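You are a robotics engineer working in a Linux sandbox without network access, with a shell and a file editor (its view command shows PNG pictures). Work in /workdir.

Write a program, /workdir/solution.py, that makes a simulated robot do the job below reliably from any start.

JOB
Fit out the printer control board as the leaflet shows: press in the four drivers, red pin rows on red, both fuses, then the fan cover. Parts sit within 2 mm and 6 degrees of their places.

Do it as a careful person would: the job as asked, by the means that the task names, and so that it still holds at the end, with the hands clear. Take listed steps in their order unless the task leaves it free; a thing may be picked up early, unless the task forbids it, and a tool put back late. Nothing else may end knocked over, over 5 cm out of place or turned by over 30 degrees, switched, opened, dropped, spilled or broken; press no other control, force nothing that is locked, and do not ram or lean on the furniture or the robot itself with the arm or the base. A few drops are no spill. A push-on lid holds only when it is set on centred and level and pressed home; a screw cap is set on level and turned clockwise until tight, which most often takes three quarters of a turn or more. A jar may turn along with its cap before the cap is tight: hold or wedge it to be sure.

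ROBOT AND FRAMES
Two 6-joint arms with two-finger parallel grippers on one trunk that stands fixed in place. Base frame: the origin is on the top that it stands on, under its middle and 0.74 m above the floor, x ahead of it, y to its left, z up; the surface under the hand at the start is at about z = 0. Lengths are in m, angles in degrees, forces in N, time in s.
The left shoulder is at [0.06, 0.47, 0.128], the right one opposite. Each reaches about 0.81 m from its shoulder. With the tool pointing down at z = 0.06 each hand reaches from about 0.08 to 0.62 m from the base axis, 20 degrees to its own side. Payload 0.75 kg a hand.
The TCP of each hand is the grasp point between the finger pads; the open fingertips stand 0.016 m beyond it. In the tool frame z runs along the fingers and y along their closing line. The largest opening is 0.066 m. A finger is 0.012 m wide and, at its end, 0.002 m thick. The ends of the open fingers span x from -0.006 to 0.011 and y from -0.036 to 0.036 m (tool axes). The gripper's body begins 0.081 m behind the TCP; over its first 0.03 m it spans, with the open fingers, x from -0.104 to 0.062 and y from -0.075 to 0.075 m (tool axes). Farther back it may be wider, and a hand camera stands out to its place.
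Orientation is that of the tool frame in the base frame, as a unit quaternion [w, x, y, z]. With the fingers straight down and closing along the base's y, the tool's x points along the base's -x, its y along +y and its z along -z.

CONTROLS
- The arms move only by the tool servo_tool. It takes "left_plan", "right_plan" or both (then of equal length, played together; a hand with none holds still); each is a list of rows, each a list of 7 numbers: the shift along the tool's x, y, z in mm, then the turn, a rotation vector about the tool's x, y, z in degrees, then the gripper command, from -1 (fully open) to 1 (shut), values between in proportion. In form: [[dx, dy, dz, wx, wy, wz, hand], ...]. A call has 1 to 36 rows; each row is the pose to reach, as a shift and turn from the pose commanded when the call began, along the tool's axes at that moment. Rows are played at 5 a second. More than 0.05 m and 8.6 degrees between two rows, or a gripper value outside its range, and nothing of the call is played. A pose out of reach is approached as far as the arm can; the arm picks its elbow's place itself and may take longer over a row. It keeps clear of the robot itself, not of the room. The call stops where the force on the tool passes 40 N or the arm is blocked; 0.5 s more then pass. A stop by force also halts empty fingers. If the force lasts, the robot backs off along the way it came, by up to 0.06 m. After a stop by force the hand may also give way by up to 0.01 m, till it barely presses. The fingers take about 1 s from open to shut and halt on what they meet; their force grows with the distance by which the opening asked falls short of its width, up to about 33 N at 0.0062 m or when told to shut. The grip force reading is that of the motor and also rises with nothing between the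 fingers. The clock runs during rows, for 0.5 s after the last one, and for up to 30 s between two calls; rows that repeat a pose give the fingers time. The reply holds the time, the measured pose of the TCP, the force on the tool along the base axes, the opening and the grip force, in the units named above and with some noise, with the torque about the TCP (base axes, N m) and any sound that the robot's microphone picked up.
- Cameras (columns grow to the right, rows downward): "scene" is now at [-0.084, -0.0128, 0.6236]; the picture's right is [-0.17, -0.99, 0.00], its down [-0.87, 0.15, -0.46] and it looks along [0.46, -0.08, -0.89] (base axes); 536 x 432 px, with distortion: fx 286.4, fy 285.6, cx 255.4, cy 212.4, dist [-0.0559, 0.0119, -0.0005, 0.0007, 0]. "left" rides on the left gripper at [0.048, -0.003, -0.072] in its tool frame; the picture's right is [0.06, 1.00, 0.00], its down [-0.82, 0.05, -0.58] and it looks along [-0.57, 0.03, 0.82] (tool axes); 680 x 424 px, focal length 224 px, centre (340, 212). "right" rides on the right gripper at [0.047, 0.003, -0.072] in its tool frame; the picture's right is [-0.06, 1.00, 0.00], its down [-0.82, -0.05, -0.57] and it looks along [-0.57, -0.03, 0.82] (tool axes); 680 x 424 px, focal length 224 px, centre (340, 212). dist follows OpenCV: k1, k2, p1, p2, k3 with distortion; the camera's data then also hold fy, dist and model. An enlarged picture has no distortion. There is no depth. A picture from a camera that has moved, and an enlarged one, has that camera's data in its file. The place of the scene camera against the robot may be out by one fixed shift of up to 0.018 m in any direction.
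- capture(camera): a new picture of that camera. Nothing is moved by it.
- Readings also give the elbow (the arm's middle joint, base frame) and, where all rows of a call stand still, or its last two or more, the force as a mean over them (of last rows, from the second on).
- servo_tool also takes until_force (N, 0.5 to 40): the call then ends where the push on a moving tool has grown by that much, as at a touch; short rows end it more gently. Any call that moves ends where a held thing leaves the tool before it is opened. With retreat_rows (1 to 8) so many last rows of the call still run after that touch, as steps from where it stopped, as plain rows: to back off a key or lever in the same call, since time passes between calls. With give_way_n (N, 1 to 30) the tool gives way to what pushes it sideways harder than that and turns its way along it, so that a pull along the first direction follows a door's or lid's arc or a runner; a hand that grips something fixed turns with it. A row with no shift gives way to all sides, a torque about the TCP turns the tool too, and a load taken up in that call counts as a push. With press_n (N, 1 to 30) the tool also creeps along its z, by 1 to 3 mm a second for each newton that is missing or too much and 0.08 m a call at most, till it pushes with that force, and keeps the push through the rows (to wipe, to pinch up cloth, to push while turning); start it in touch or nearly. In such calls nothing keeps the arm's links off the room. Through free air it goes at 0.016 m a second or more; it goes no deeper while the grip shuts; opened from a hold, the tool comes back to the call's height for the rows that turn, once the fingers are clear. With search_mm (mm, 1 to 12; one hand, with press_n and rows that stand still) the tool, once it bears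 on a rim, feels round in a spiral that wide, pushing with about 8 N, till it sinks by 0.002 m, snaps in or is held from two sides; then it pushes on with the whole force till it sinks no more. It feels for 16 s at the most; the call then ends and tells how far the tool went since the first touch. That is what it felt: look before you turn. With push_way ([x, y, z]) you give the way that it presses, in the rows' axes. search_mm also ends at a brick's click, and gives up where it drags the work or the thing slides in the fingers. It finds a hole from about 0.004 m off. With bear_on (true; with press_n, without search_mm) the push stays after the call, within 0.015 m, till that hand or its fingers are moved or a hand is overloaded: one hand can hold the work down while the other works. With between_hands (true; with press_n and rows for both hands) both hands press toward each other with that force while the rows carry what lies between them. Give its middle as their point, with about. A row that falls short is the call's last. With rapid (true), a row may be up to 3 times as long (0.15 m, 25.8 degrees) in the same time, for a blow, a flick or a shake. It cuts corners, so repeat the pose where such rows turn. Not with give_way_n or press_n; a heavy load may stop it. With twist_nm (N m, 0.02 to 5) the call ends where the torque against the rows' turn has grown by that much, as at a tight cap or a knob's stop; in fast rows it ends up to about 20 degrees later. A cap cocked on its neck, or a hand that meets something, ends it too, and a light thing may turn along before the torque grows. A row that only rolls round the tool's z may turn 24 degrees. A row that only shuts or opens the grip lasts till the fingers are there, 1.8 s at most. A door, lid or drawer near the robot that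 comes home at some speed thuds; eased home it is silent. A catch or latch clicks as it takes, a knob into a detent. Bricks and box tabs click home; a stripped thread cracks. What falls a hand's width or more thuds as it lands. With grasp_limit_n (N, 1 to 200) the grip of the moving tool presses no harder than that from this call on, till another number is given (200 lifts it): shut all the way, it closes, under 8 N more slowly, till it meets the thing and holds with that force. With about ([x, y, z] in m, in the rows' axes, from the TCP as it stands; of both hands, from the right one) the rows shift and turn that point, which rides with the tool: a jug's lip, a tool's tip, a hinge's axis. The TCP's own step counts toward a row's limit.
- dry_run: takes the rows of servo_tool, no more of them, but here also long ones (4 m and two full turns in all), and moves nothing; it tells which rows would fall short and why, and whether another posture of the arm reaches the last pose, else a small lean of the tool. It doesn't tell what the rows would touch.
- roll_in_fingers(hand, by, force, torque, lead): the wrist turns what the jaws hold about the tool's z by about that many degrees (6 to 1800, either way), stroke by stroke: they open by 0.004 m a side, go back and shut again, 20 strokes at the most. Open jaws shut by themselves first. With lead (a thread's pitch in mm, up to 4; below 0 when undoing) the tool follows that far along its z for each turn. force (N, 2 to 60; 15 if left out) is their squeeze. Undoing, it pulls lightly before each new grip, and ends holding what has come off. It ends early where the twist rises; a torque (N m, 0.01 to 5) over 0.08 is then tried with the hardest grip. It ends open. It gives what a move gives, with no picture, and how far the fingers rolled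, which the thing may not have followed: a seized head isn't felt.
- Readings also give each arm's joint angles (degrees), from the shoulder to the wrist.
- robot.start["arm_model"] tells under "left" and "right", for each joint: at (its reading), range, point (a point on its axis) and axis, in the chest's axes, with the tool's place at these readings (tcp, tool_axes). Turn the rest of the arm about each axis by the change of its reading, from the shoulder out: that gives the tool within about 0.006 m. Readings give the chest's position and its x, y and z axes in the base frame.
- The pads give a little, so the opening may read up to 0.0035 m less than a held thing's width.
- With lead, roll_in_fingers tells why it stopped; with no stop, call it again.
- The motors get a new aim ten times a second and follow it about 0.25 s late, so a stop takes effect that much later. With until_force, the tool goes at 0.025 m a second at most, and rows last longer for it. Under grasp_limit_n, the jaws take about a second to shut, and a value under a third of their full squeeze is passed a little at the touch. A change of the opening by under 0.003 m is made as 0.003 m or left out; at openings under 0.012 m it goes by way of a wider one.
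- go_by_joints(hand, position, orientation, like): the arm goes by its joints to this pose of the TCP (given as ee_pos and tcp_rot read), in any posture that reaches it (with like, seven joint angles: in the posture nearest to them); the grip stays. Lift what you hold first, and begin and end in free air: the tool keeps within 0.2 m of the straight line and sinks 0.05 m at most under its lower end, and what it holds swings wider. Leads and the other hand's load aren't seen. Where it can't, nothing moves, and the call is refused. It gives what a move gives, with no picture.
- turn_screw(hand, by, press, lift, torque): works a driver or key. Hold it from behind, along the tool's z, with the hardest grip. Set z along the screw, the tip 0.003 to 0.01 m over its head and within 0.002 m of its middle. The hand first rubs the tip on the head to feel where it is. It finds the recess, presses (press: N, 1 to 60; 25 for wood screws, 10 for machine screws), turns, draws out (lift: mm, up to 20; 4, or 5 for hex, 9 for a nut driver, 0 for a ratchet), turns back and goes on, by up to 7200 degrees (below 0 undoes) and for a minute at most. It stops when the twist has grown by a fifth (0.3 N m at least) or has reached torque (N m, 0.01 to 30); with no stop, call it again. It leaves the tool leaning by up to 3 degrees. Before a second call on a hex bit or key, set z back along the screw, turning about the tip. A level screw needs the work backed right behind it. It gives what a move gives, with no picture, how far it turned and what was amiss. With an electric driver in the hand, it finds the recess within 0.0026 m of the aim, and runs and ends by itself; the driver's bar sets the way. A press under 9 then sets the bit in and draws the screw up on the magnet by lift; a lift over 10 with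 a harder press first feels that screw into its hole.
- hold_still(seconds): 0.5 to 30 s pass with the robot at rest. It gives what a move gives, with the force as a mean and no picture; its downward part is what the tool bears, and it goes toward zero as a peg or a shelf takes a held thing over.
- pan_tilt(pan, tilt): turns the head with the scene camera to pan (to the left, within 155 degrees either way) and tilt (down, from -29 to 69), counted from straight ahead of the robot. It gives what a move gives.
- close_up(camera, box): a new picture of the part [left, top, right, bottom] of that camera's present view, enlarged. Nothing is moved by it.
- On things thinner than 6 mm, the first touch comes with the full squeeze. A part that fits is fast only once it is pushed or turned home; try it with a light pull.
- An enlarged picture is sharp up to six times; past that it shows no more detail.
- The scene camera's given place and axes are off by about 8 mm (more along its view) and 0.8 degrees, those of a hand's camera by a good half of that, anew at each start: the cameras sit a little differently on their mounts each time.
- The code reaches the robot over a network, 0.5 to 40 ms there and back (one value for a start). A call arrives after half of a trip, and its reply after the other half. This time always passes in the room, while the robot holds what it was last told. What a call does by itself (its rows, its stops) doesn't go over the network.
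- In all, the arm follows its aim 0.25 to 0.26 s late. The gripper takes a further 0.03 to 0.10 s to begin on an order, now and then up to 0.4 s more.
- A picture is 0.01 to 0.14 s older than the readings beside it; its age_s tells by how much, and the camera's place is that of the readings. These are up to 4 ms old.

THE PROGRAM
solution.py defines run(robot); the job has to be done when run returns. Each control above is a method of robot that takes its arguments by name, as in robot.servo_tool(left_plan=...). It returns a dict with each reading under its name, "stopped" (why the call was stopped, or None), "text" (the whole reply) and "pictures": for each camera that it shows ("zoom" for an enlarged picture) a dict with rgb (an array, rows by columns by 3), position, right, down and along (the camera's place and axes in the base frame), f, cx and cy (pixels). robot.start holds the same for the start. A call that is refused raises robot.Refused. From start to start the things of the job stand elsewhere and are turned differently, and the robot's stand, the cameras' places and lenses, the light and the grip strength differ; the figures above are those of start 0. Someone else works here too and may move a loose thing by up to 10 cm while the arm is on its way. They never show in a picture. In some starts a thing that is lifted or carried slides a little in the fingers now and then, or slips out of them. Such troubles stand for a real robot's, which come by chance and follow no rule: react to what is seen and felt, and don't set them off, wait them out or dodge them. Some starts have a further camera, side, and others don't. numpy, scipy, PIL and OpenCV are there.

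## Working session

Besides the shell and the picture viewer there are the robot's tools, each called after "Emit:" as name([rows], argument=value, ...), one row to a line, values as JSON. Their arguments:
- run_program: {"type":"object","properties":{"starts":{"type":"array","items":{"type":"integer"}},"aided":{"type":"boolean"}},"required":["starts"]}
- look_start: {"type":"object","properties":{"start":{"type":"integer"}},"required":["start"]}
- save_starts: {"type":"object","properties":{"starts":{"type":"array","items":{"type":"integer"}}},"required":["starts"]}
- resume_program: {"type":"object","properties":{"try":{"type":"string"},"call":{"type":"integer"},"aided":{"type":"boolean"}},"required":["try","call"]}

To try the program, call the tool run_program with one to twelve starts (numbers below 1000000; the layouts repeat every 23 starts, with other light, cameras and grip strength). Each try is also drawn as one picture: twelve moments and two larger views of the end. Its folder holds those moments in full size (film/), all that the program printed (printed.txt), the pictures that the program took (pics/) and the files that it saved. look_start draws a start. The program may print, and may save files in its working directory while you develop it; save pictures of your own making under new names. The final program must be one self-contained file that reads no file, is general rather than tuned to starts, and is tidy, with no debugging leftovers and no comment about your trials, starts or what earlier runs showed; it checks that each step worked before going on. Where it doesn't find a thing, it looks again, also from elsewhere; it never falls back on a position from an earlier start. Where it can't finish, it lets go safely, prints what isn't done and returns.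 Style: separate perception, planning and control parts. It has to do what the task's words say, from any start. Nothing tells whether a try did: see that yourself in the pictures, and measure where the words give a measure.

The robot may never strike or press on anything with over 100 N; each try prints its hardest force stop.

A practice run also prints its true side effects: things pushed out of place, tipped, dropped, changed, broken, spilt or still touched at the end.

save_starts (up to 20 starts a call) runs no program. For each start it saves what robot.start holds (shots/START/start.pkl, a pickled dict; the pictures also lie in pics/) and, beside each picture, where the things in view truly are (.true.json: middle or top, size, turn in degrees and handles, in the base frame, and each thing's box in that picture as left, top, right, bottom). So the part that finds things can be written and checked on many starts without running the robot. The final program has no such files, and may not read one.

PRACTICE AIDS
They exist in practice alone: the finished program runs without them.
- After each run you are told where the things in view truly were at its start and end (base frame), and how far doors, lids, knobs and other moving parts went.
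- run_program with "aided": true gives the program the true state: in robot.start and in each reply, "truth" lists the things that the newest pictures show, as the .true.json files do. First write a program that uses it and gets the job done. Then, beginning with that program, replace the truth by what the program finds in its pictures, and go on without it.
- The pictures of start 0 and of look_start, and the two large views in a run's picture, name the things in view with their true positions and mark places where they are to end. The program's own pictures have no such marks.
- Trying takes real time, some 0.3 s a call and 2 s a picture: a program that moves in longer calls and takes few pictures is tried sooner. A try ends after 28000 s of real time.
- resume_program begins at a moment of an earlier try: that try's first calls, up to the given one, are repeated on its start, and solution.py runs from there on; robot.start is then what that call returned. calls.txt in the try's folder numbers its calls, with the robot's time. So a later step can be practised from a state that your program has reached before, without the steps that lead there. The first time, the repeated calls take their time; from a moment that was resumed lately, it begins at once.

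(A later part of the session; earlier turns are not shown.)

```bash
cd /workdir; cat src/h_control.py src/c_models.py
```

```text
# ======================================================================================
# Control: moves of a soft arm with friction in its joints
# ======================================================================================

def quaternion(frame):
    return np.roll(Rotation.from_matrix(frame[:3, :3]).as_quat(), 1).tolist()


class Arm:
    """One arm and its gripper. Poses are true ones: the joint readings with their calibrated offsets."""

    STIFFNESS = np.array([43.0, 265.0, 227.0, 14.0, 37.0, 10.0])      # N m per radian
    JITTER = np.radians([0.06, 0.10, 0.15, 0.09, 0.15, 0.13])         # scatter of a joint after a move
    SHOULDER = np.array([0, 1, 0, 0, 0, 0])
    WIDEST = 66 * MM

    def __init__(self, robot, side):
        self.robot, self.side = robot, side
        self.outward = 1 if side == "left" else -1
        self.kinematics = Kinematics(robot.start["arm_model"][side], np.array(robot.start["chest position"]))
        self.offsets = np.zeros(6)
        self.bias = np.zeros((2, 6))
        self.elbow_room = 0.075       # how far outward of the shoulder the upper arm may lean
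        self.command = -1.0
        self.aim = None
        self.stops = []               # tool poses at which it was stopped
        self.misses = []              # tool poses of the grasps that have failed in this step
        self.snaps = 0                # how often a part was heard to snap home
        self.take(robot.start)

    def take(self, reply):
        """Keeps the readings of a reply."""
        self.reply = reply
        self.snaps += "snap" in (reply.get("heard") or "")
        w, x, y, z = reply[self.side + "_tcp_rot"]
        self.read_tool = pose(Rotation.from_quat([x, y, z, w]).as_matrix(), reply[self.side + "_ee_pos"])
        self.q = self.kinematics.refine(self.kinematics.from_reading(reply[self.side + "_joint angles"]),
                                        self.read_tool)
        self.opening = reply[self.side + "_opening"]
        self.force = np.array(reply[self.side + "_wrist_force"])

    @property
    def tool(self):
        return self.kinematics.forward(self.q + self.offsets)

    def overhang(self, q):
        """How much farther outward than is safe the top of the upper arm leans."""
        return self.outward * self.kinematics.upper * np.sin(q[..., 1]) * np.sin(q[..., 0]) - self.elbow_room

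    def reach(self, tools):
        """Joint angles for tool poses and the room (radians) left to the joints' limits and to the wall."""
        q, room = self.kinematics.solve(tools)
        return q - self.offsets, np.minimum(room, 0.1 - 6 * self.overhang(q))

    def joints_for(self, tool):
        q, room = self.kinematics.solve(tool)
        if room < -0.04:
            raise Interrupted("a pose is out of reach")
        return q - self.offsets

    def lag(self, q, directions):
        """How far each joint comes to rest from its aim after moving in a direction (0: at ease, mid-band)."""
        tool, points, axes = self.kinematics.chain(q)
        load = sum(np.sum(np.cross(point - points, -weight * Z) * axes, 1) * (np.arange(6) < joints)
                   for point, weight, joints in ((points[2], 8.6, 2), (points[3], 8.2, 3), (tool[:3, 3], 4.2, 6)))
        middle = np.array([0.02, 0.15, 0.32, -0.02, 0.05, 0.0]) + load * [0, 0.16, 0, 0.5, 0.2, 0]
        half = np.array([0.17, 0.77, 0.50, 0.21, 0.32, 0.16]) + np.abs(load) * [0, 0.06, 0, 0, 0, 0]
        learnt = np.where(directions > 0, self.bias[0], np.where(directions < 0, self.bias[1], self.bias.mean(0)))
        return np.radians(middle - directions * half) + learnt

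    def learn(self, target, directions):
        """Slowly adapts the friction model to joints that came to rest near a target."""
        miss = np.clip(self.q - target, -0.004, 0.004)
        self.bias = np.clip(self.bias + 0.08 * miss * [directions > 0, directions < 0], -0.012, 0.012)

    def synchronise(self):
        """Makes the commanded pose known again. The hand has to be in free air."""
        aim = self.q - self.lag(self.q, np.zeros(6))
        tool = self.kinematics.forward(aim)
        self.take(self.robot.go_by_joints(hand=self.side, position=tool[:3, 3].tolist(), orientation=quaternion(tool),
                                          like=self.kinematics.to_reading(aim)))
        self.aim = aim

    def servo(self, rows):
        """Plays rows. Returns why they were not followed, or None."""
        self.take(self.robot.servo_tool(**{self.side + "_plan": rows}))
        return self.reply["stopped"] or ("out of reach" if "out of reach" in self.reply["text"] else None)

    def play(self, aims):
        """Sends joint aims as rows, with rows put in between where they lie too far apart."""
        if self.aim is None:
            self.synchronise()
        dense = [self.aim]
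        for aim in aims:
            speeds = [self.kinematics.jacobian(q) @ (aim - dense[-1]) for q in np.linspace(dense[-1], aim, 5)]
            distance, angle = np.linalg.norm(np.reshape(speeds, (5, 2, 3)), axis=2).max(0)
            count = int(max(distance / 0.04, angle / 0.13, np.abs(aim - dense[-1]).max() / 0.16)) + 1
            dense += list(np.linspace(dense[-1], aim, count + 1)[1:])
        for first in range(1, len(dense), 36):
            origin = inverse(self.kinematics.forward(self.aim))
            steps = [origin @ self.kinematics.forward(aim) for aim in dense[first:first + 36]]
            stopped = self.servo([[*(step[:3, 3] / MM).tolist(), *np.degrees(rotvec(step)).tolist(), self.command]
                                  for step in steps])
            self.aim = dense[first + len(steps) - 1]
            if stopped:
                self.stops.append(self.tool)
                self.recover()
                raise Interrupted(f"the {self.side} arm stopped: {stopped}")

    def recover(self):
        """After a stop, rises clear of what was touched."""
        up = self.read_tool[2, :3]
        for _ in range(3):
            height = self.read_tool[2, 3]
            self.servo([[*(up * rise).tolist(), 0, 0, 0, self.command] for rise in (10, 20, 35, 50)])
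            if self.read_tool[2, 3] > height + 15 * MM:
                break
        self.aim = None
        self.synchronise()

    def follow(self, targets):
        """Goes through joint targets, with each joint's aim led by its friction."""
        aims, resting, directions = [], self.q, np.zeros(6)
        for target in targets:
            driven = np.abs(target - resting) > 0.7 * self.JITTER
            directions = np.where(driven, np.sign(target - resting), directions)
            if not aims:
                aims.append(resting - self.lag(resting, 0.8 * directions))
            resting = np.where(driven, target, resting)
            aims.append(resting - self.lag(resting, directions))
        self.play(aims + aims[-1:])
        self.learn(resting, directions)

    def line(self, goal, step=8 * MM):
        start = self.tool
        distance, angle = gap(start, goal)
        count = int(max(distance / step, angle / 5)) + 1
        self.follow([self.joints_for(blend(start, goal, (i + 1) / count)) for i in range(count)])

    def swung(self, q, point, height):
        """These joint angles with the shoulder turned so that a point of the tool is at a height."""
        for _ in range(2):
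            spot = apply(self.kinematics.forward(q + self.offsets), point)
            q = q + self.SHOULDER * (spot[2] - height) / np.linalg.norm((spot - self.kinematics.shoulder)[:2])
        return q

    def nudge(self, target, extra=0.0):
        """Drives only the joints whose target differs from their angle; the rest are left at ease."""
        directions = np.sign(target - self.q)
        self.play([target - self.lag(target, directions) + directions * extra])

    def hover(self, goal, point, rise, step=8 * MM):
        """Goes straight to where a swing of the shoulder alone lowers a point of the tool by rise to the goal."""
        q = self.swung(self.joints_for(goal), point, apply(goal, point)[2] + rise)
        self.line(self.kinematics.forward(q + self.offsets), step)

    def line_up(self, goal, point, tolerance, turn_tolerance=0.6, tries=7):
        """From a hover, nudges as few joints as will do until that swing would meet the goal. Returns the miss.

        Every move scatters a little, while a joint that is left at ease stays where it is.
        """
        wanted = apply(goal, point)
        weights = 1 / np.array([tolerance] * 3 + [math.radians(turn_tolerance)] * 3)
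        extra = -0.6 * self.JITTER
        for remaining in range(tries, -1, -1):
            tool, points, axes = self.kinematics.chain(self.swung(self.q, point, wanted[2]) + self.offsets)
            spot = apply(tool, point)
            miss = weights * np.concatenate([wanted - spot, rotvec(goal @ inverse(tool))])
            if max(np.linalg.norm(miss[:3]), np.abs(miss[3:]).max()) < 1 or not remaining:
                return float(np.linalg.norm(wanted - spot))
            jacobian = weights[:, None] * np.vstack([np.cross(axes, spot - points).T, axes.T])
            scatter = np.sum((jacobian * self.JITTER) ** 2, axis=0) * (1 - self.SHOULDER)
            choices = []
            for chosen in list(itertools.product((0, 1), repeat=5))[1:]:
                used = np.insert(chosen, 1, 1)
                change = np.linalg.lstsq(jacobian * used, miss, rcond=1e-6)[0] * used
                choices.append((np.sum((jacobian @ change - miss) ** 2) + 0.4 * scatter @ used, change))
            before = self.q
            target = before + min(choices, key=lambda choice: choice[0])[1] * (1 - self.SHOULDER)
            if apply(self.kinematics.forward(target + self.offsets), point)[2] < wanted[2] + 0.5 * MM:
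                target = self.swung(target, point, wanted[2] + 2 * MM)
            self.nudge(target, extra)
            stuck = np.abs(self.q - before) < 0.4 * np.abs(target - before)
            extra = np.where(stuck, extra + 0.5 * self.JITTER, -0.6 * self.JITTER)

    def height(self, point):
        return apply(self.tool, point)[2]

    def feel_down(self, point, height, step=2 * MM, patience=1.0):
        """Sinks a point, with the shoulder alone, till it is at a height or is held up by more than friction."""
        q, level = self.q, self.height(point)
        radius = np.linalg.norm((apply(self.tool, point) - self.kinematics.shoulder)[:2])
        slack, margin = 0.005 * radius, patience * max(0.0055 * radius, 2.2 * MM)
        while height + 0.4 * MM < (before := self.height(point)) < level + slack + margin:
            level -= np.clip(before - height, 1 * MM, max(step, 0.004 * radius))
            target = self.swung(q, point, level)
            self.play([target - self.lag(target, self.SHOULDER)])
            if before - self.height(point) > 0.7 * step:
                slack = max(self.height(point) - level, 0.002 * radius)

    def relax(self):
        """Puts each joint's aim where the joint neither creeps nor is easily jogged."""
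        self.play([self.q - self.lag(self.q, np.zeros(6))])

    def grip(self, opening):
        """Opens the fingers to a width; 0 shuts them with the full squeeze."""
        self.relax()
        self.command = float(np.clip(1 - 2 * opening / self.WIDEST, -1, 1))
        self.play([self.aim, self.aim])

    def lean(self, q, point, force, rows=1):
        """Aims so that, resting at q, a point of the tool bears down with a force."""
        tool, points, axes = self.kinematics.chain(q + self.offsets)
        torques = np.cross(axes, apply(tool, point) - points) @ (-force * Z)
        aim = q + torques / self.STIFFNESS - self.lag(q, np.clip(torques / self.STIFFNESS / 0.004, -1, 1))
        self.play(list(np.linspace(self.aim, aim, rows + 1)[1:]))


# ======================================================================================
# Perception: what the things look like (mm)
# ======================================================================================

def span(middle, half):
    return middle - half, middle + half


TIP = np.array([3.4, 0.0, 16.0]) * MM     # the middle of the fingers' end, in the tool frame


def finger_blocks(opening, grown=0.0):
    """The two fingers in the tool frame."""
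    half, g = opening / MM / 2, grown
    blocks = []
    for s in (-1, 1):
        tip, knuckle, root = ((s * (half - g), s * (half + thick + g)) for thick in (0.64, 17.3, 22.0))
        blocks.append(("finger", (-0.5 - g, 9.35 + g), tip, (16 + g, -24), (-7.5 - g, 17.7 + g), knuckle))
        blocks.append(("finger?", (-7.5 - g, 17.7 + g), knuckle, (-24, -56), (-14 - g, 25 + g), root))
        blocks.append(("finger?", (-10, 23), (s * (half + 4), s * (half + 60)), (-36, -54), (-45, 40), None))
    return blocks


def driver_blocks(colour):
    """Pin rows along x, the red one at +y; z = 0 is where the headers sit on the socket."""
    length = span(0, 10.17)
    blocks = [(colour, length, span(0, 7.6), (2.5, 4.07)), ("dark?", span(0, 6.8), span(0, 3.6), (4.07, 15.5))]
    blocks += [(colour, span(0, 7.0), span(y, 0.6), (4.07, 16.0)) for y in (-4.2, -1.4, 1.4, 4.2)]
    for stripe, s in (("red", 1), ("blue", -1)):
        blocks += [(stripe, length, (s * 5.2, s * 7.6), heights) for heights in ((0, 2.5), (4.07, 5.3))]
        blocks += [("gold", span((i - 3.5) * 2.54, 0.45), span(s * 6.35, 0.45), (-6.0, 0)) for i in range(8)]
    return blocks


def fuse_blocks(colour):
    """Blades side by side along y; z = 0 is where the body sits on the socket."""
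    blocks = [(colour, span(0, 2.0), span(0, 9.0), (0, 10.25)), (colour, span(0, 2.55), span(0, 9.55), (10.25, 12.2))]
    for s in (1, -1):
        blocks.append(("metal", span(0, 0.45), (s * 1.95, s * 7.25), (-5.25, 0)))
        blocks.append(("metal", span(0, 0.45), (s * 1.95, s * 7.25), (-5.25, -6.5), span(0, 0.2), (s * 2.65, s * 6.55)))
    return blocks


def cover_blocks():
    """A bridge along y with the fan on top; z = 0 is the underside of its feet."""
    width = span(0, 24.0)
    blocks = [("red", width, span(0, 88.0), (44, 48)), ("dark", span(0, 20), span(0, 20), (48, 58))]
    for y in (-83, 83):
        blocks += [("red", width, span(y, 5.0), (16, 44)), ("red", width, span(y, 6.5), (0, 16))]
    return blocks


DRIVER_SOCKETS = [(18.0, y, 19.1) for y in (48, 16, -16, -48)]
FUSE_SOCKETS = [(-34.0, y, 19.0) for y in (45, 5)]
COVER_SEAT = (18.0, 0.0, 3.5)


def board_blocks():
    """The origin is on the table under the middle of the base plate; the fuse sockets are toward -x."""
    pcb = 10.6
    blocks = [("metal", span(0, 61.7), span(0, 93.7), (0, 3.5)), ("dark", span(0, 51.8), span(0, 74.75), (9.0, pcb)),
              ("green", (-49.9, -40.1), (-64.0, -46.1), (pcb, 21.3)), ("dark?", span(-28, 4), (-64, -47), (pcb, 22))]
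    for (x, y, top), label in zip(DRIVER_SOCKETS, ("white", "white", "purple", "green")):
        blocks += [(label, (-9.6, 1.6), span(y, 9.1), (pcb, pcb + 0.02)),
                   ("white", (42.15, 48.05), span(y, 6.2), (pcb, 17.3)),
                   ("dark?", span(x, 12.4), span(y, 7.24), (pcb, top - 1.3))]
        for stripe, s in (("red", 1), ("blue", -1)):
            rail = (y + s * 7.25, y + s * 9.9)
            blocks += [(stripe, span(x, 10.1), rail, (top - 1.2, top), span(x, 10.1), (y + s * 8.0, y + s * 9.9)),
                       (stripe + "?", span(x, 10.1), rail, (pcb, top - 1.2)),
                       ("dark?", (x + s * 10.1, x + s * 12.4), span(y, 9.9), (pcb, top))]
    blocks += [("dark", span(x, 4.1), span(y, 10.85), (pcb, top)) for x, y, top in FUSE_SOCKETS]
    return blocks + [("metal?", span(COVER_SEAT[0], 3), span(y, 3), (3.5, 15.8)) for y in (-83, 83)]


BOARD = Shape(board_blocks(), 3.0)


def robot_blocks(shoulders):
    """The corners, in the base frame, of the camera's mast and of the arms' bases. Each is a stack of round pillars."""
    pillars = [((0, 0), radius, top) for radius, top in ((50, 15), (40, 50), (24, 800))]
    pillars += [(shoulder, radius, top) for shoulder in shoulders for radius, top in ((104, 25), (72, 85), (52, 170))]
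    return np.vstack([apply(pose(turn(Z, yaw), [*spot[:2], 0]),
                            np.array(Shape.block_corners(span(0, radius), span(0, 0.42 * radius), (0, top))) * MM)
                      for spot, radius, top in pillars for yaw in (0, 45, 90, 135)])


@dataclass(frozen=True)
class Grip:
    """A box (mm) to pinch by its faces across one axis, the opening with which to come, and how low the fingers may go."""
    box: tuple
    axis: int
    opening: float
    lowest: float = -99.0

    @property
    def width(self):
        return np.ptp(self.box[self.axis])


@dataclass(eq=False)
class Model:
    """A sort of part. rests are the ways it lies on a table; from each of its landings it settles safely into one."""
    name: str
    colour: str
    shape: Shape
    rests: list
    landings: list
    grips: list
    symmetric: bool     # the same when turned half round
    lead_in: float      # how far above its seat it first meets the board
    catch: float        # how far above its seat it is safely in, and only a firm push takes it farther

    @property
    def large(self):
        return self.shape.radius > 40 * MM

    @property
    def slender(self):
        """Whether it would tip over under a push from above."""
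        return np.ptp(self.shape.corners[:, 0]) < 0.5 * self.shape.corners[:, 2].max()

    def resting(self, rest, yaw, spot):
        """Its pose when it lies with its middle over a spot of a level surface."""
        rotation = turn(Z, yaw) @ rest
        return pose(rotation, [*(spot - rotation @ self.shape.middle)[:2],
                               spot[2] - (self.shape.corners @ rotation[2]).min()])

    def nearest_rest(self, place):
        """The orientation into which it sinks from a pose, on a level surface."""
        rest = max(self.rests, key=lambda rest: rest[2] @ place[2, :3])
        return align(place[:3, :3] @ rest[2], Z) @ place[:3, :3]


def driver(colour):
    rests = [np.eye(3), turn(X, -105), turn(X, 105), turn(Y, 105), turn(Y, -105), turn(X, 180)]
    heat_sink, headers = (span(0, 7.0), span(0, 4.8), (5.0, 16.0)), (span(0, 10.17), span(0, 7.6), (0.5, 5.0))
    grips = [Grip(heat_sink, 0, 27, 7.3), Grip(heat_sink, 1, 22, 7.3), Grip(headers, 1, 26), Grip(headers, 0, 30)]
    landings = [turn(X, 14), turn(X, -14), *rests[1:5]]
    shape = Shape(driver_blocks(colour), 0.7)
    return Model(colour + " driver", colour, shape, rests, landings, grips, False, 6 * MM, 3 * MM)


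def fuse(colour):
    rests = [turn(Y, 87), turn(Y, -87), turn(X, 87), turn(X, 180)]
    body, whole = (span(0, 2.0), span(0, 9.0), (0.0, 10.0)), (span(0, 1.2), span(0, 6.0), (-6.5, 12.2))
    grips = [Grip(body, 1, 28), Grip(body, 0, 15), Grip(whole, 2, 27)]
    shape = Shape(fuse_blocks(colour), 0.7)
    return Model(colour + " fuse", colour, shape, rests, rests[:2], grips, True, 6.5 * MM, 4.4 * MM)


def cover():
    rests = [np.eye(3), turn(Y, 90), turn(Y, -90), turn(Y, 180)]
    fan, bridge = (span(0, 14.0), span(0, 20.0), (48.0, 58.0)), (span(0, 24.0), span(0, 8.0), (44.0, 48.0))
    feet = [(span(0, 24.0), span(y, 6.5), (0.0, 16.0)) for y in (-83, 83)]
    grips = [Grip(fan, 1, 53, 49.0), Grip(bridge, 0, 61)] + [Grip(foot, 1, 30) for foot in feet]
    return Model("fan cover", "red", Shape(cover_blocks(), 2.5), rests, rests[:3], grips, True, 12.5 * MM, 2.5 * MM)


WHITE_DRIVER, PURPLE_DRIVER, GREEN_DRIVER = driver("white"), driver("purple"), driver("green")
RED_FUSE, BLUE_FUSE = fuse("red"), fuse("blue")
COVER = cover()

# The leaflet's steps: what goes where on the board
STEPS = [(label, model, pose(None, np.array(seat) * MM)) for label, model, seat in zip(
    ("driver X", "driver Y", "driver Z", "driver E", "10 A fuse", "15 A fuse", "fan cover"),
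    (WHITE_DRIVER, WHITE_DRIVER, PURPLE_DRIVER, GREEN_DRIVER, RED_FUSE, BLUE_FUSE, COVER),
    DRIVER_SOCKETS + FUSE_SOCKETS + [COVER_SEAT])]
```

```bash
cd /workdir; cat src/f_planning.py
```

```text
# ======================================================================================
# Planning: grasps, the moves that bring a part to its seat, and ways through the air
# ======================================================================================

FINGER = np.array([(16, -2.5, 9.4, 2), (8, -6, 11, 4), (-24, -8, 18, 17.5), (-78, -14, 25, 24)])   # z, x range, thickness
BODY = np.array([point for xs, ys, zs in (
    ((-20, 5, 30), range(-75, 76, 15), (-81, -106)),                    # rail
    ((-104, -83, -62, -41), range(-30, 31, 20), (-96, -144)),           # housing
    ((46, 62), (-22, 0, 22), (-70, -98)),                               # camera
    ((-45, 0, 45), (-45, -22, 0, 22, 45), (-130, -165, -200)),          # wrist
) for point in itertools.product(xs, ys, zs)]) * MM
RISE = 45 * MM                                                          # from where a part or a seat is approached
BEST_LEAN = turn(Y, 12)[:, 2]                                           # "down" in the tool frame when seating a part


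def finger_points(opening, levels=(16, 12, 8, 3, -3, -10, -17, -24, -40, -58, -78)):
    points = []
    for z in levels:
        low, high, thick = (np.interp(-z, -FINGER[:, 0], FINGER[:, i]) for i in (1, 2, 3))
        points += [(x, side * (opening / MM / 2 + y), z)
                   for x in (low, (low + high) / 2, high) for y in (0, thick) for side in (-1, 1)]
    return np.array(points) * MM


def transform_all(frames, points):
    return points @ np.swapaxes(frames[..., :3, :3], -1, -2) + frames[..., None, :3, 3]


def clearances(relief, tools, *openings):
    """For tool poses: how high the fingers stay over the things on the table, and the gripper's body over all."""
    fingers = transform_all(tools, np.vstack([finger_points(opening) for opening in openings]))
    body = transform_all(tools, BODY)
    ground = relief.under(fingers, relief.fine)
    return (np.where(ground > 0, fingers[..., 2] - ground, 1.0).min(-1),
            (body[..., 2] - relief.under(body, relief.coarse)).min(-1))


def crowding(arm, tools):
    """How deep, from 0 to 1, tool poses lie in the zones that the robot keeps clear round an arm's base and the mast."""
    points = transform_all(tools, np.vstack([BODY[::3], finger_points(40 * MM, (16, -40))[::3]]))
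    gaps = [np.linalg.norm(np.maximum(np.abs(points - middle) - half, 0), axis=-1).min(-1) for middle, half in (
        (arm.kinematics.shoulder * [1, 1, 0], (0.08, 0.08, 0.07)), (0 * Z, (0.02, 0.02, 0.06)))]
    return np.clip((50 * MM - np.min(gaps, axis=0)) / (35 * MM), 0, 1)


def posture_costs(arm, relief, tools, *openings):
    """How awkward these tool poses are for an arm: from 0 for easy to infinite."""
    above = tools.copy()
    above[:, 2, 3] += RISE + 15 * MM
    (q, room), (high_q, high_room) = arm.reach(tools), arm.reach(above)
    room = np.minimum(room, high_room)
    usable = (room > 0.09) & (np.abs(q - high_q).max(1) < 0.9) & (np.abs(q[:, 3]) < 2.0) & (tools[:, 2, 2] < -0.52)
    costs, tools = np.full(len(tools), np.inf), tools[usable]
    fingers, body = clearances(relief, tools, *openings)
    costs[usable] = np.where((body < 3 * MM) | (fingers < -10 * MM), np.inf,
                             np.maximum(1 - body / (15 * MM), 0) ** 2 + np.maximum(-fingers, 0) / (2 * MM)
                             + np.maximum(1 - room[usable] / 0.35, 0) ** 2 + 0.3 * (1 + tools[:, 2, 2])
                             + 3 * crowding(arm, tools) ** 2)
    for shunned in arm.stops + arm.misses:
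        costs[usable] += 1.5 * np.exp((tools[:, :3, 2] @ shunned[:3, 2] - 1) / 0.03
                                      - np.sum((tools[:, :2, 3] - shunned[:2, 3]) ** 2, 1) / (40 * MM) ** 2)
    return costs


def seating_costs(grasps):
    """How ill tool poses in a part's frame suit its seating: the camera has to see it from the side, not end-on."""
    up = grasps[:, 2, :3]
    return 6 * (1 + up @ BEST_LEAN) + 9 * np.maximum(up[:, 0], 0)


def floor_of(model, place):
    """The level plane under a part, in its own frame: normal and offset."""
    return (*place[2, :3], (model.shape.corners @ place[2, :3]).min() + 0.5 * MM)


SEAT_FLOOR = (0.0, 0.0, 1.0, 0.5 * MM)


class Grasps:
    """The ways to pinch a part by one grip: from all round the closing line, either way up."""

    def __init__(self, grip):
        self.grip, self.opening, self.width = grip, grip.opening * MM, grip.width * MM
        closing, first = np.eye(3)[grip.axis], X if grip.axis == 2 else -Z
        self.rotations = np.array([axes_from(side * closing, turn(closing, angle) @ first)
                                   for angle in range(0, 360, 4) for side in (-1, 1)])
        self.face = MM * np.array(list(itertools.product(*(
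            [np.mean(extent)] if axis == grip.axis else np.linspace(*extent, 11) for axis, extent in enumerate(grip.box)))))
        self.area = np.prod(np.ptp(grip.box, axis=1)) / grip.width

    def covered(self, origins, axes):
        """How much of the face (mm^2) a finger covers, for origins and axes of the tool in the part's frame."""
        local = (self.face - origins[..., None, :]) @ axes / MM
        behind = 16 - local[..., 2]
        inside = np.minimum(behind, np.minimum(local[..., 0] + 1.5 + 0.15 * behind, 9.4 + 0.2 * behind - local[..., 0]))
        return np.clip(inside + 0.5, 0, 1).mean(-1) * self.area

    def deepest(self, floors):
        """For each way, the tool's pose in the part's frame that covers most of the face and keeps the fingers
        above the floors; with the area (mm^2) covered."""
        middle, axes = self.face.mean(0), self.rotations
        sideways = np.linspace(-8, 8, 33)[:, None] * MM
        origins = middle - axes @ TIP + sideways[..., None] * axes[:, :, 0]
        corners = np.einsum("kij,pj->kpi", axes, np.vstack([finger_points(width, (16, 8, 0))
                                                            for width in (self.opening, self.width)]))
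        depth = np.full(origins.shape[:2], 7 * MM)
        for *normal, offset in [*floors, (*Z, self.grip.lowest * MM)]:
            slack = origins @ normal + (corners @ normal).min(1) - offset
            depth = np.minimum(depth, slack / np.maximum(-axes[:, :, 2] @ normal, 1e-3))
        origins = origins + depth[..., None] * axes[:, :, 2]
        area = self.covered(origins, axes)
        best, ways = (area * (1 - 12 * np.abs(sideways))).argmax(0), np.arange(len(axes))
        tools = np.tile(np.eye(4), (len(axes), 1, 1))
        tools[:, :3, :3], tools[:, :3, 3] = axes, origins[best, ways]
        return tools, area[best, ways]


@dataclass
class Move:
    """One arm takes a thing by one way of one grip and sets it down at the end pose, which may be its seat."""
    arm: object
    thing: Thing
    grasps: Grasps
    way: int
    end: np.ndarray
    seating: bool
    cost: float
    held: np.ndarray = None     # the thing's pose in the tool frame, once it is taken
    imprint: Imprint = None

    @property
    def holding(self):
        return self.arm.command > 0.9 and self.arm.opening > max(self.grasps.width - 5 * MM, 1 * MM)

    @property
    def foot(self):
        """The point of the held thing that meets the seat first, in the tool frame."""
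        return apply(self.held, -self.thing.model.lead_in * Z)

    def grasp(self):
        """The tool's pose in the part's frame, for where the part lies now."""
        model = self.thing.model
        floors = [floor_of(model, self.thing.place), SEAT_FLOOR if self.seating else floor_of(model, self.end)]
        return self.grasps.deepest(floors)[0][self.way]


def free_spots(relief, count):
    """Well spread spots on the table with the most room around them."""
    room = cv2.distanceTransform((relief.heights == 0).astype(np.uint8), cv2.DIST_L2, 3) * MM
    spots = np.array([(x, y, 0) for x in np.arange(0.15, 0.44, 0.01) for y in np.arange(-0.38, 0.26, 0.01)])
    worth = np.minimum(relief.under(spots, room), 0.1)
    chosen = []
    while len(chosen) < count and worth.max() > 28 * MM:
        chosen.append((spots[worth.argmax()], worth.max()))
        worth[np.linalg.norm(spots - chosen[-1][0], axis=1) < 50 * MM] = 0
    return chosen


def stations(thing, relief):
    """Where else a thing can be set down on the way: for each of its landings, its poses and their costs."""
    model, spots, groups = thing.model, free_spots(relief, 16), []
    for rest in model.landings:
        places = np.array([model.resting(rest, yaw, spot) for spot, _ in spots for yaw in range(0, 360, 20)])
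        costs = np.repeat([0.2 - 2 * room for _, room in spots], 18)
        if spots:
            clear = relief.under(transform_all(places, model.shape.edge_points[::8]), relief.coarse).max(1) == 0
            clear &= [distance > 25 * MM or angle > 25 for distance, angle in (gap(thing.place, place) for place in places)]
            if clear.any():
                groups.append((places[clear], costs[clear]))
    return groups


def lies_free(thing, relief):
    """Whether a thing lies in one of its rests on the bare table, where its pose can be seen beyond doubt."""
    model = thing.model
    return (relief.under(apply(thing.place, model.shape.edge_points), relief.fine).max() == 0
            and angle_between(model.nearest_rest(thing.place)[2], thing.place[2, :3]) < 8
            and thing.corners[:, 2].min() < 3 * MM)


def plan_move(thing, arms, relief, seat=None, shun=None):
    """The first of the cheapest moves that bring a thing to a seat, or None.

    Without a seat the aim is any station; shun then gives the added cost of its poses.
    """
    model = thing.model
    groups = [(thing.place[None], np.zeros(1))] + stations(thing, relief)
    floors = [floor_of(model, places[0]) for places, _ in groups]
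    if seat is not None:
        groups.append((np.array([seat @ pose(turn(Z, yaw)) for yaw in (0, 180)[:1 + model.symmetric]]), np.zeros(1)))
        floors.append(SEAT_FLOOR)
    options = []
    for rank, grasps in enumerate(map(Grasps, model.grips)):
        pairs = {}
        for a, b in itertools.combinations_with_replacement(range(len(groups)), 2):
            tools, area = grasps.deepest([floors[a], floors[b]])
            pairs[a, b] = pairs[b, a] = np.where(area > 7, 1 + rank + 8 / np.maximum(area, 1), np.inf)
            if a == b:
                pairs[a] = tools
        for arm in arms:
            reach = [posture_costs(arm, relief, (places[:, None] @ pairs[a]).reshape(-1, 4, 4), grasps.opening,
                                   *[grasps.width] * (a == 0)).reshape(len(places), -1) + costs[:, None]
                     for a, (places, costs) in enumerate(groups)]
            if seat is not None:
                reach[-1] += seating_costs(pairs[len(groups) - 1])
            options.append((arm, grasps, pairs, reach))
    ends = range(1, len(groups))
    to_go = {b: shun(groups[b][0]) if seat is None else np.full(len(groups[b][0]), 0 if b == ends[-1] else np.inf)
             for b in ends}
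    for _ in range(2 if seat is not None else 0):
        for a in ends[:-1]:
            for _, _, pairs, reach in options:
                onward = np.min([pairs[a, b] + (reach[b] + to_go[b][:, None]).min(0) for b in ends], axis=0)
                to_go[a] = np.minimum(to_go[a], (reach[a] + onward).min(1))
    moves = []
    for (arm, grasps, pairs, reach), b in itertools.product(options, ends):
        seating = seat is not None and b == ends[-1]
        costs = reach[0] + pairs[0, b] + reach[b] + to_go[b][:, None] + 5 * (seating and not lies_free(thing, relief))
        index, way = np.unravel_index(costs.argmin(), costs.shape)
        moves.append(Move(arm, thing, grasps, way, groups[b][0][index], seating, costs.min()))
    best = min(moves, key=lambda move: move.cost, default=None)
    return best if best and np.isfinite(best.cost) else None


def plan_step(scene, arms, model, seat):
    """The next move toward a seat: of a part of this model, or of another one that is in the way. None if none helps."""

    def cheapest(without):
        moves = [plan_move(thing, arms, scene.relief([thing, without]), seat) for thing in scene.of(model)]
        return min(filter(None, moves), key=lambda move: move.cost, default=None)

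    def distance(thing, point):
        return np.linalg.norm((apply(thing.place, thing.model.shape.edge_points) - point)[:, :2], axis=1).min()

    def aside(thing, points):
        return plan_move(thing, arms, scene.relief([thing]), shun=lambda places: sum(
            4 * np.maximum(1 - np.linalg.norm(places[:, :3, 3] - point, axis=1) / 0.2, 0) for point in points))

    points = [seat[:3, 3]] + [thing.middle for thing in scene.of(model)]
    others = sorted((thing for thing in scene.loose if thing.model is not model and not scene.in_own_seat(thing)),
                    key=lambda thing: min(distance(thing, point) for point in points))
    for thing in others:
        if distance(thing, points[0]) < 30 * MM and thing.corners[:, 2].max() > seat[2, 3]:
            return aside(thing, points)
    move = cheapest(None)
    for thing in others[:2] if move is None or move.cost > 7 else []:
        freed = cheapest(thing)
        clearing = aside(thing, points) if freed else None
        if clearing and (move is None or clearing.cost + freed.cost < move.cost):
            return clearing
    return move


def plan_press(arms, relief, seat, height, yaw, opening):
    """The arm and the upright tool pose, at a yaw or opposite, that best bring the fingertips to a height over a seat."""
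    tools = np.array([seat @ pointing_down([0, 0, height], yaw + half) @ pose(None, -TIP) for half in (0, 180)])
    costs = np.array([posture_costs(arm, relief, tools, opening)
                      + 5 * np.linalg.norm(seat[:3, 3] - arm.kinematics.shoulder) for arm in arms])
    if not np.isfinite(costs.min()):
        raise Interrupted("a seat is out of reach")
    arm, tool = np.unravel_index(costs.argmin(), costs.shape)
    return arms[arm], tools[tool]


def plan_way(arm, relief, goal, carried=None):
    """Joint targets that take the hand through free air to a tool pose, as low as is safe; or None.

    carried are points of a held thing in the tool frame.
    """
    points = np.vstack([finger_points(max(arm.opening, 0)), BODY] + ([] if carried is None else [carried]))

    def room(q):
        spots = apply(arm.kinematics.forward(q + arm.offsets), points)
        return (spots[:, 2] - relief.under(spots, relief.coarse)).min()

    def crowded(q):
        return crowding(arm, arm.kinematics.forward(q + arm.offsets))

    def free(*corners):
        legs = (np.linspace(a, b, int(np.abs(b - a).max() / 0.04) + 2) for a, b in zip(corners, corners[1:]))
        return all(room(q) > needed and arm.overhang(q) < allowed and crowded(q) < tight for leg in legs for q in leg)

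    def exits(tool, q, height, steps):
        vias = (arm.reach(shifted(tool, step + Z * max(height - tool[2, 3], 0))) for step in steps)
        return [via for via, reach in vias if reach > 0.02 and free(q, via)] or [q]

    first, last = arm.q, arm.joints_for(goal)
    needed = min(20 * MM, room(first) - 2 * MM, room(last) - 2 * MM)
    allowed = max(arm.overhang(first), arm.overhang(last), 0) + 8 * MM
    tight = max(crowded(first), crowded(last)) + 0.3
    home = arm.joints_for(pointing_down([0.26, arm.outward * 0.22, 0.22]))
    sidesteps = [0 * X] + [turn(Z, yaw)[:, 0] * length for length in (0.05, 0.12) for yaw in range(0, 360, 45)]
    for steps, detour, height in itertools.product((sidesteps[:1], sidesteps), ([], [home]), (0, 0.08, 0.11, 0.14, 0.18, 0.23)):
        for out, back in itertools.product(exits(arm.tool, first, height, steps), exits(goal, last, height, steps)):
            if free(out, *detour, back):
                return [out, *detour, back, last]
    return None
```

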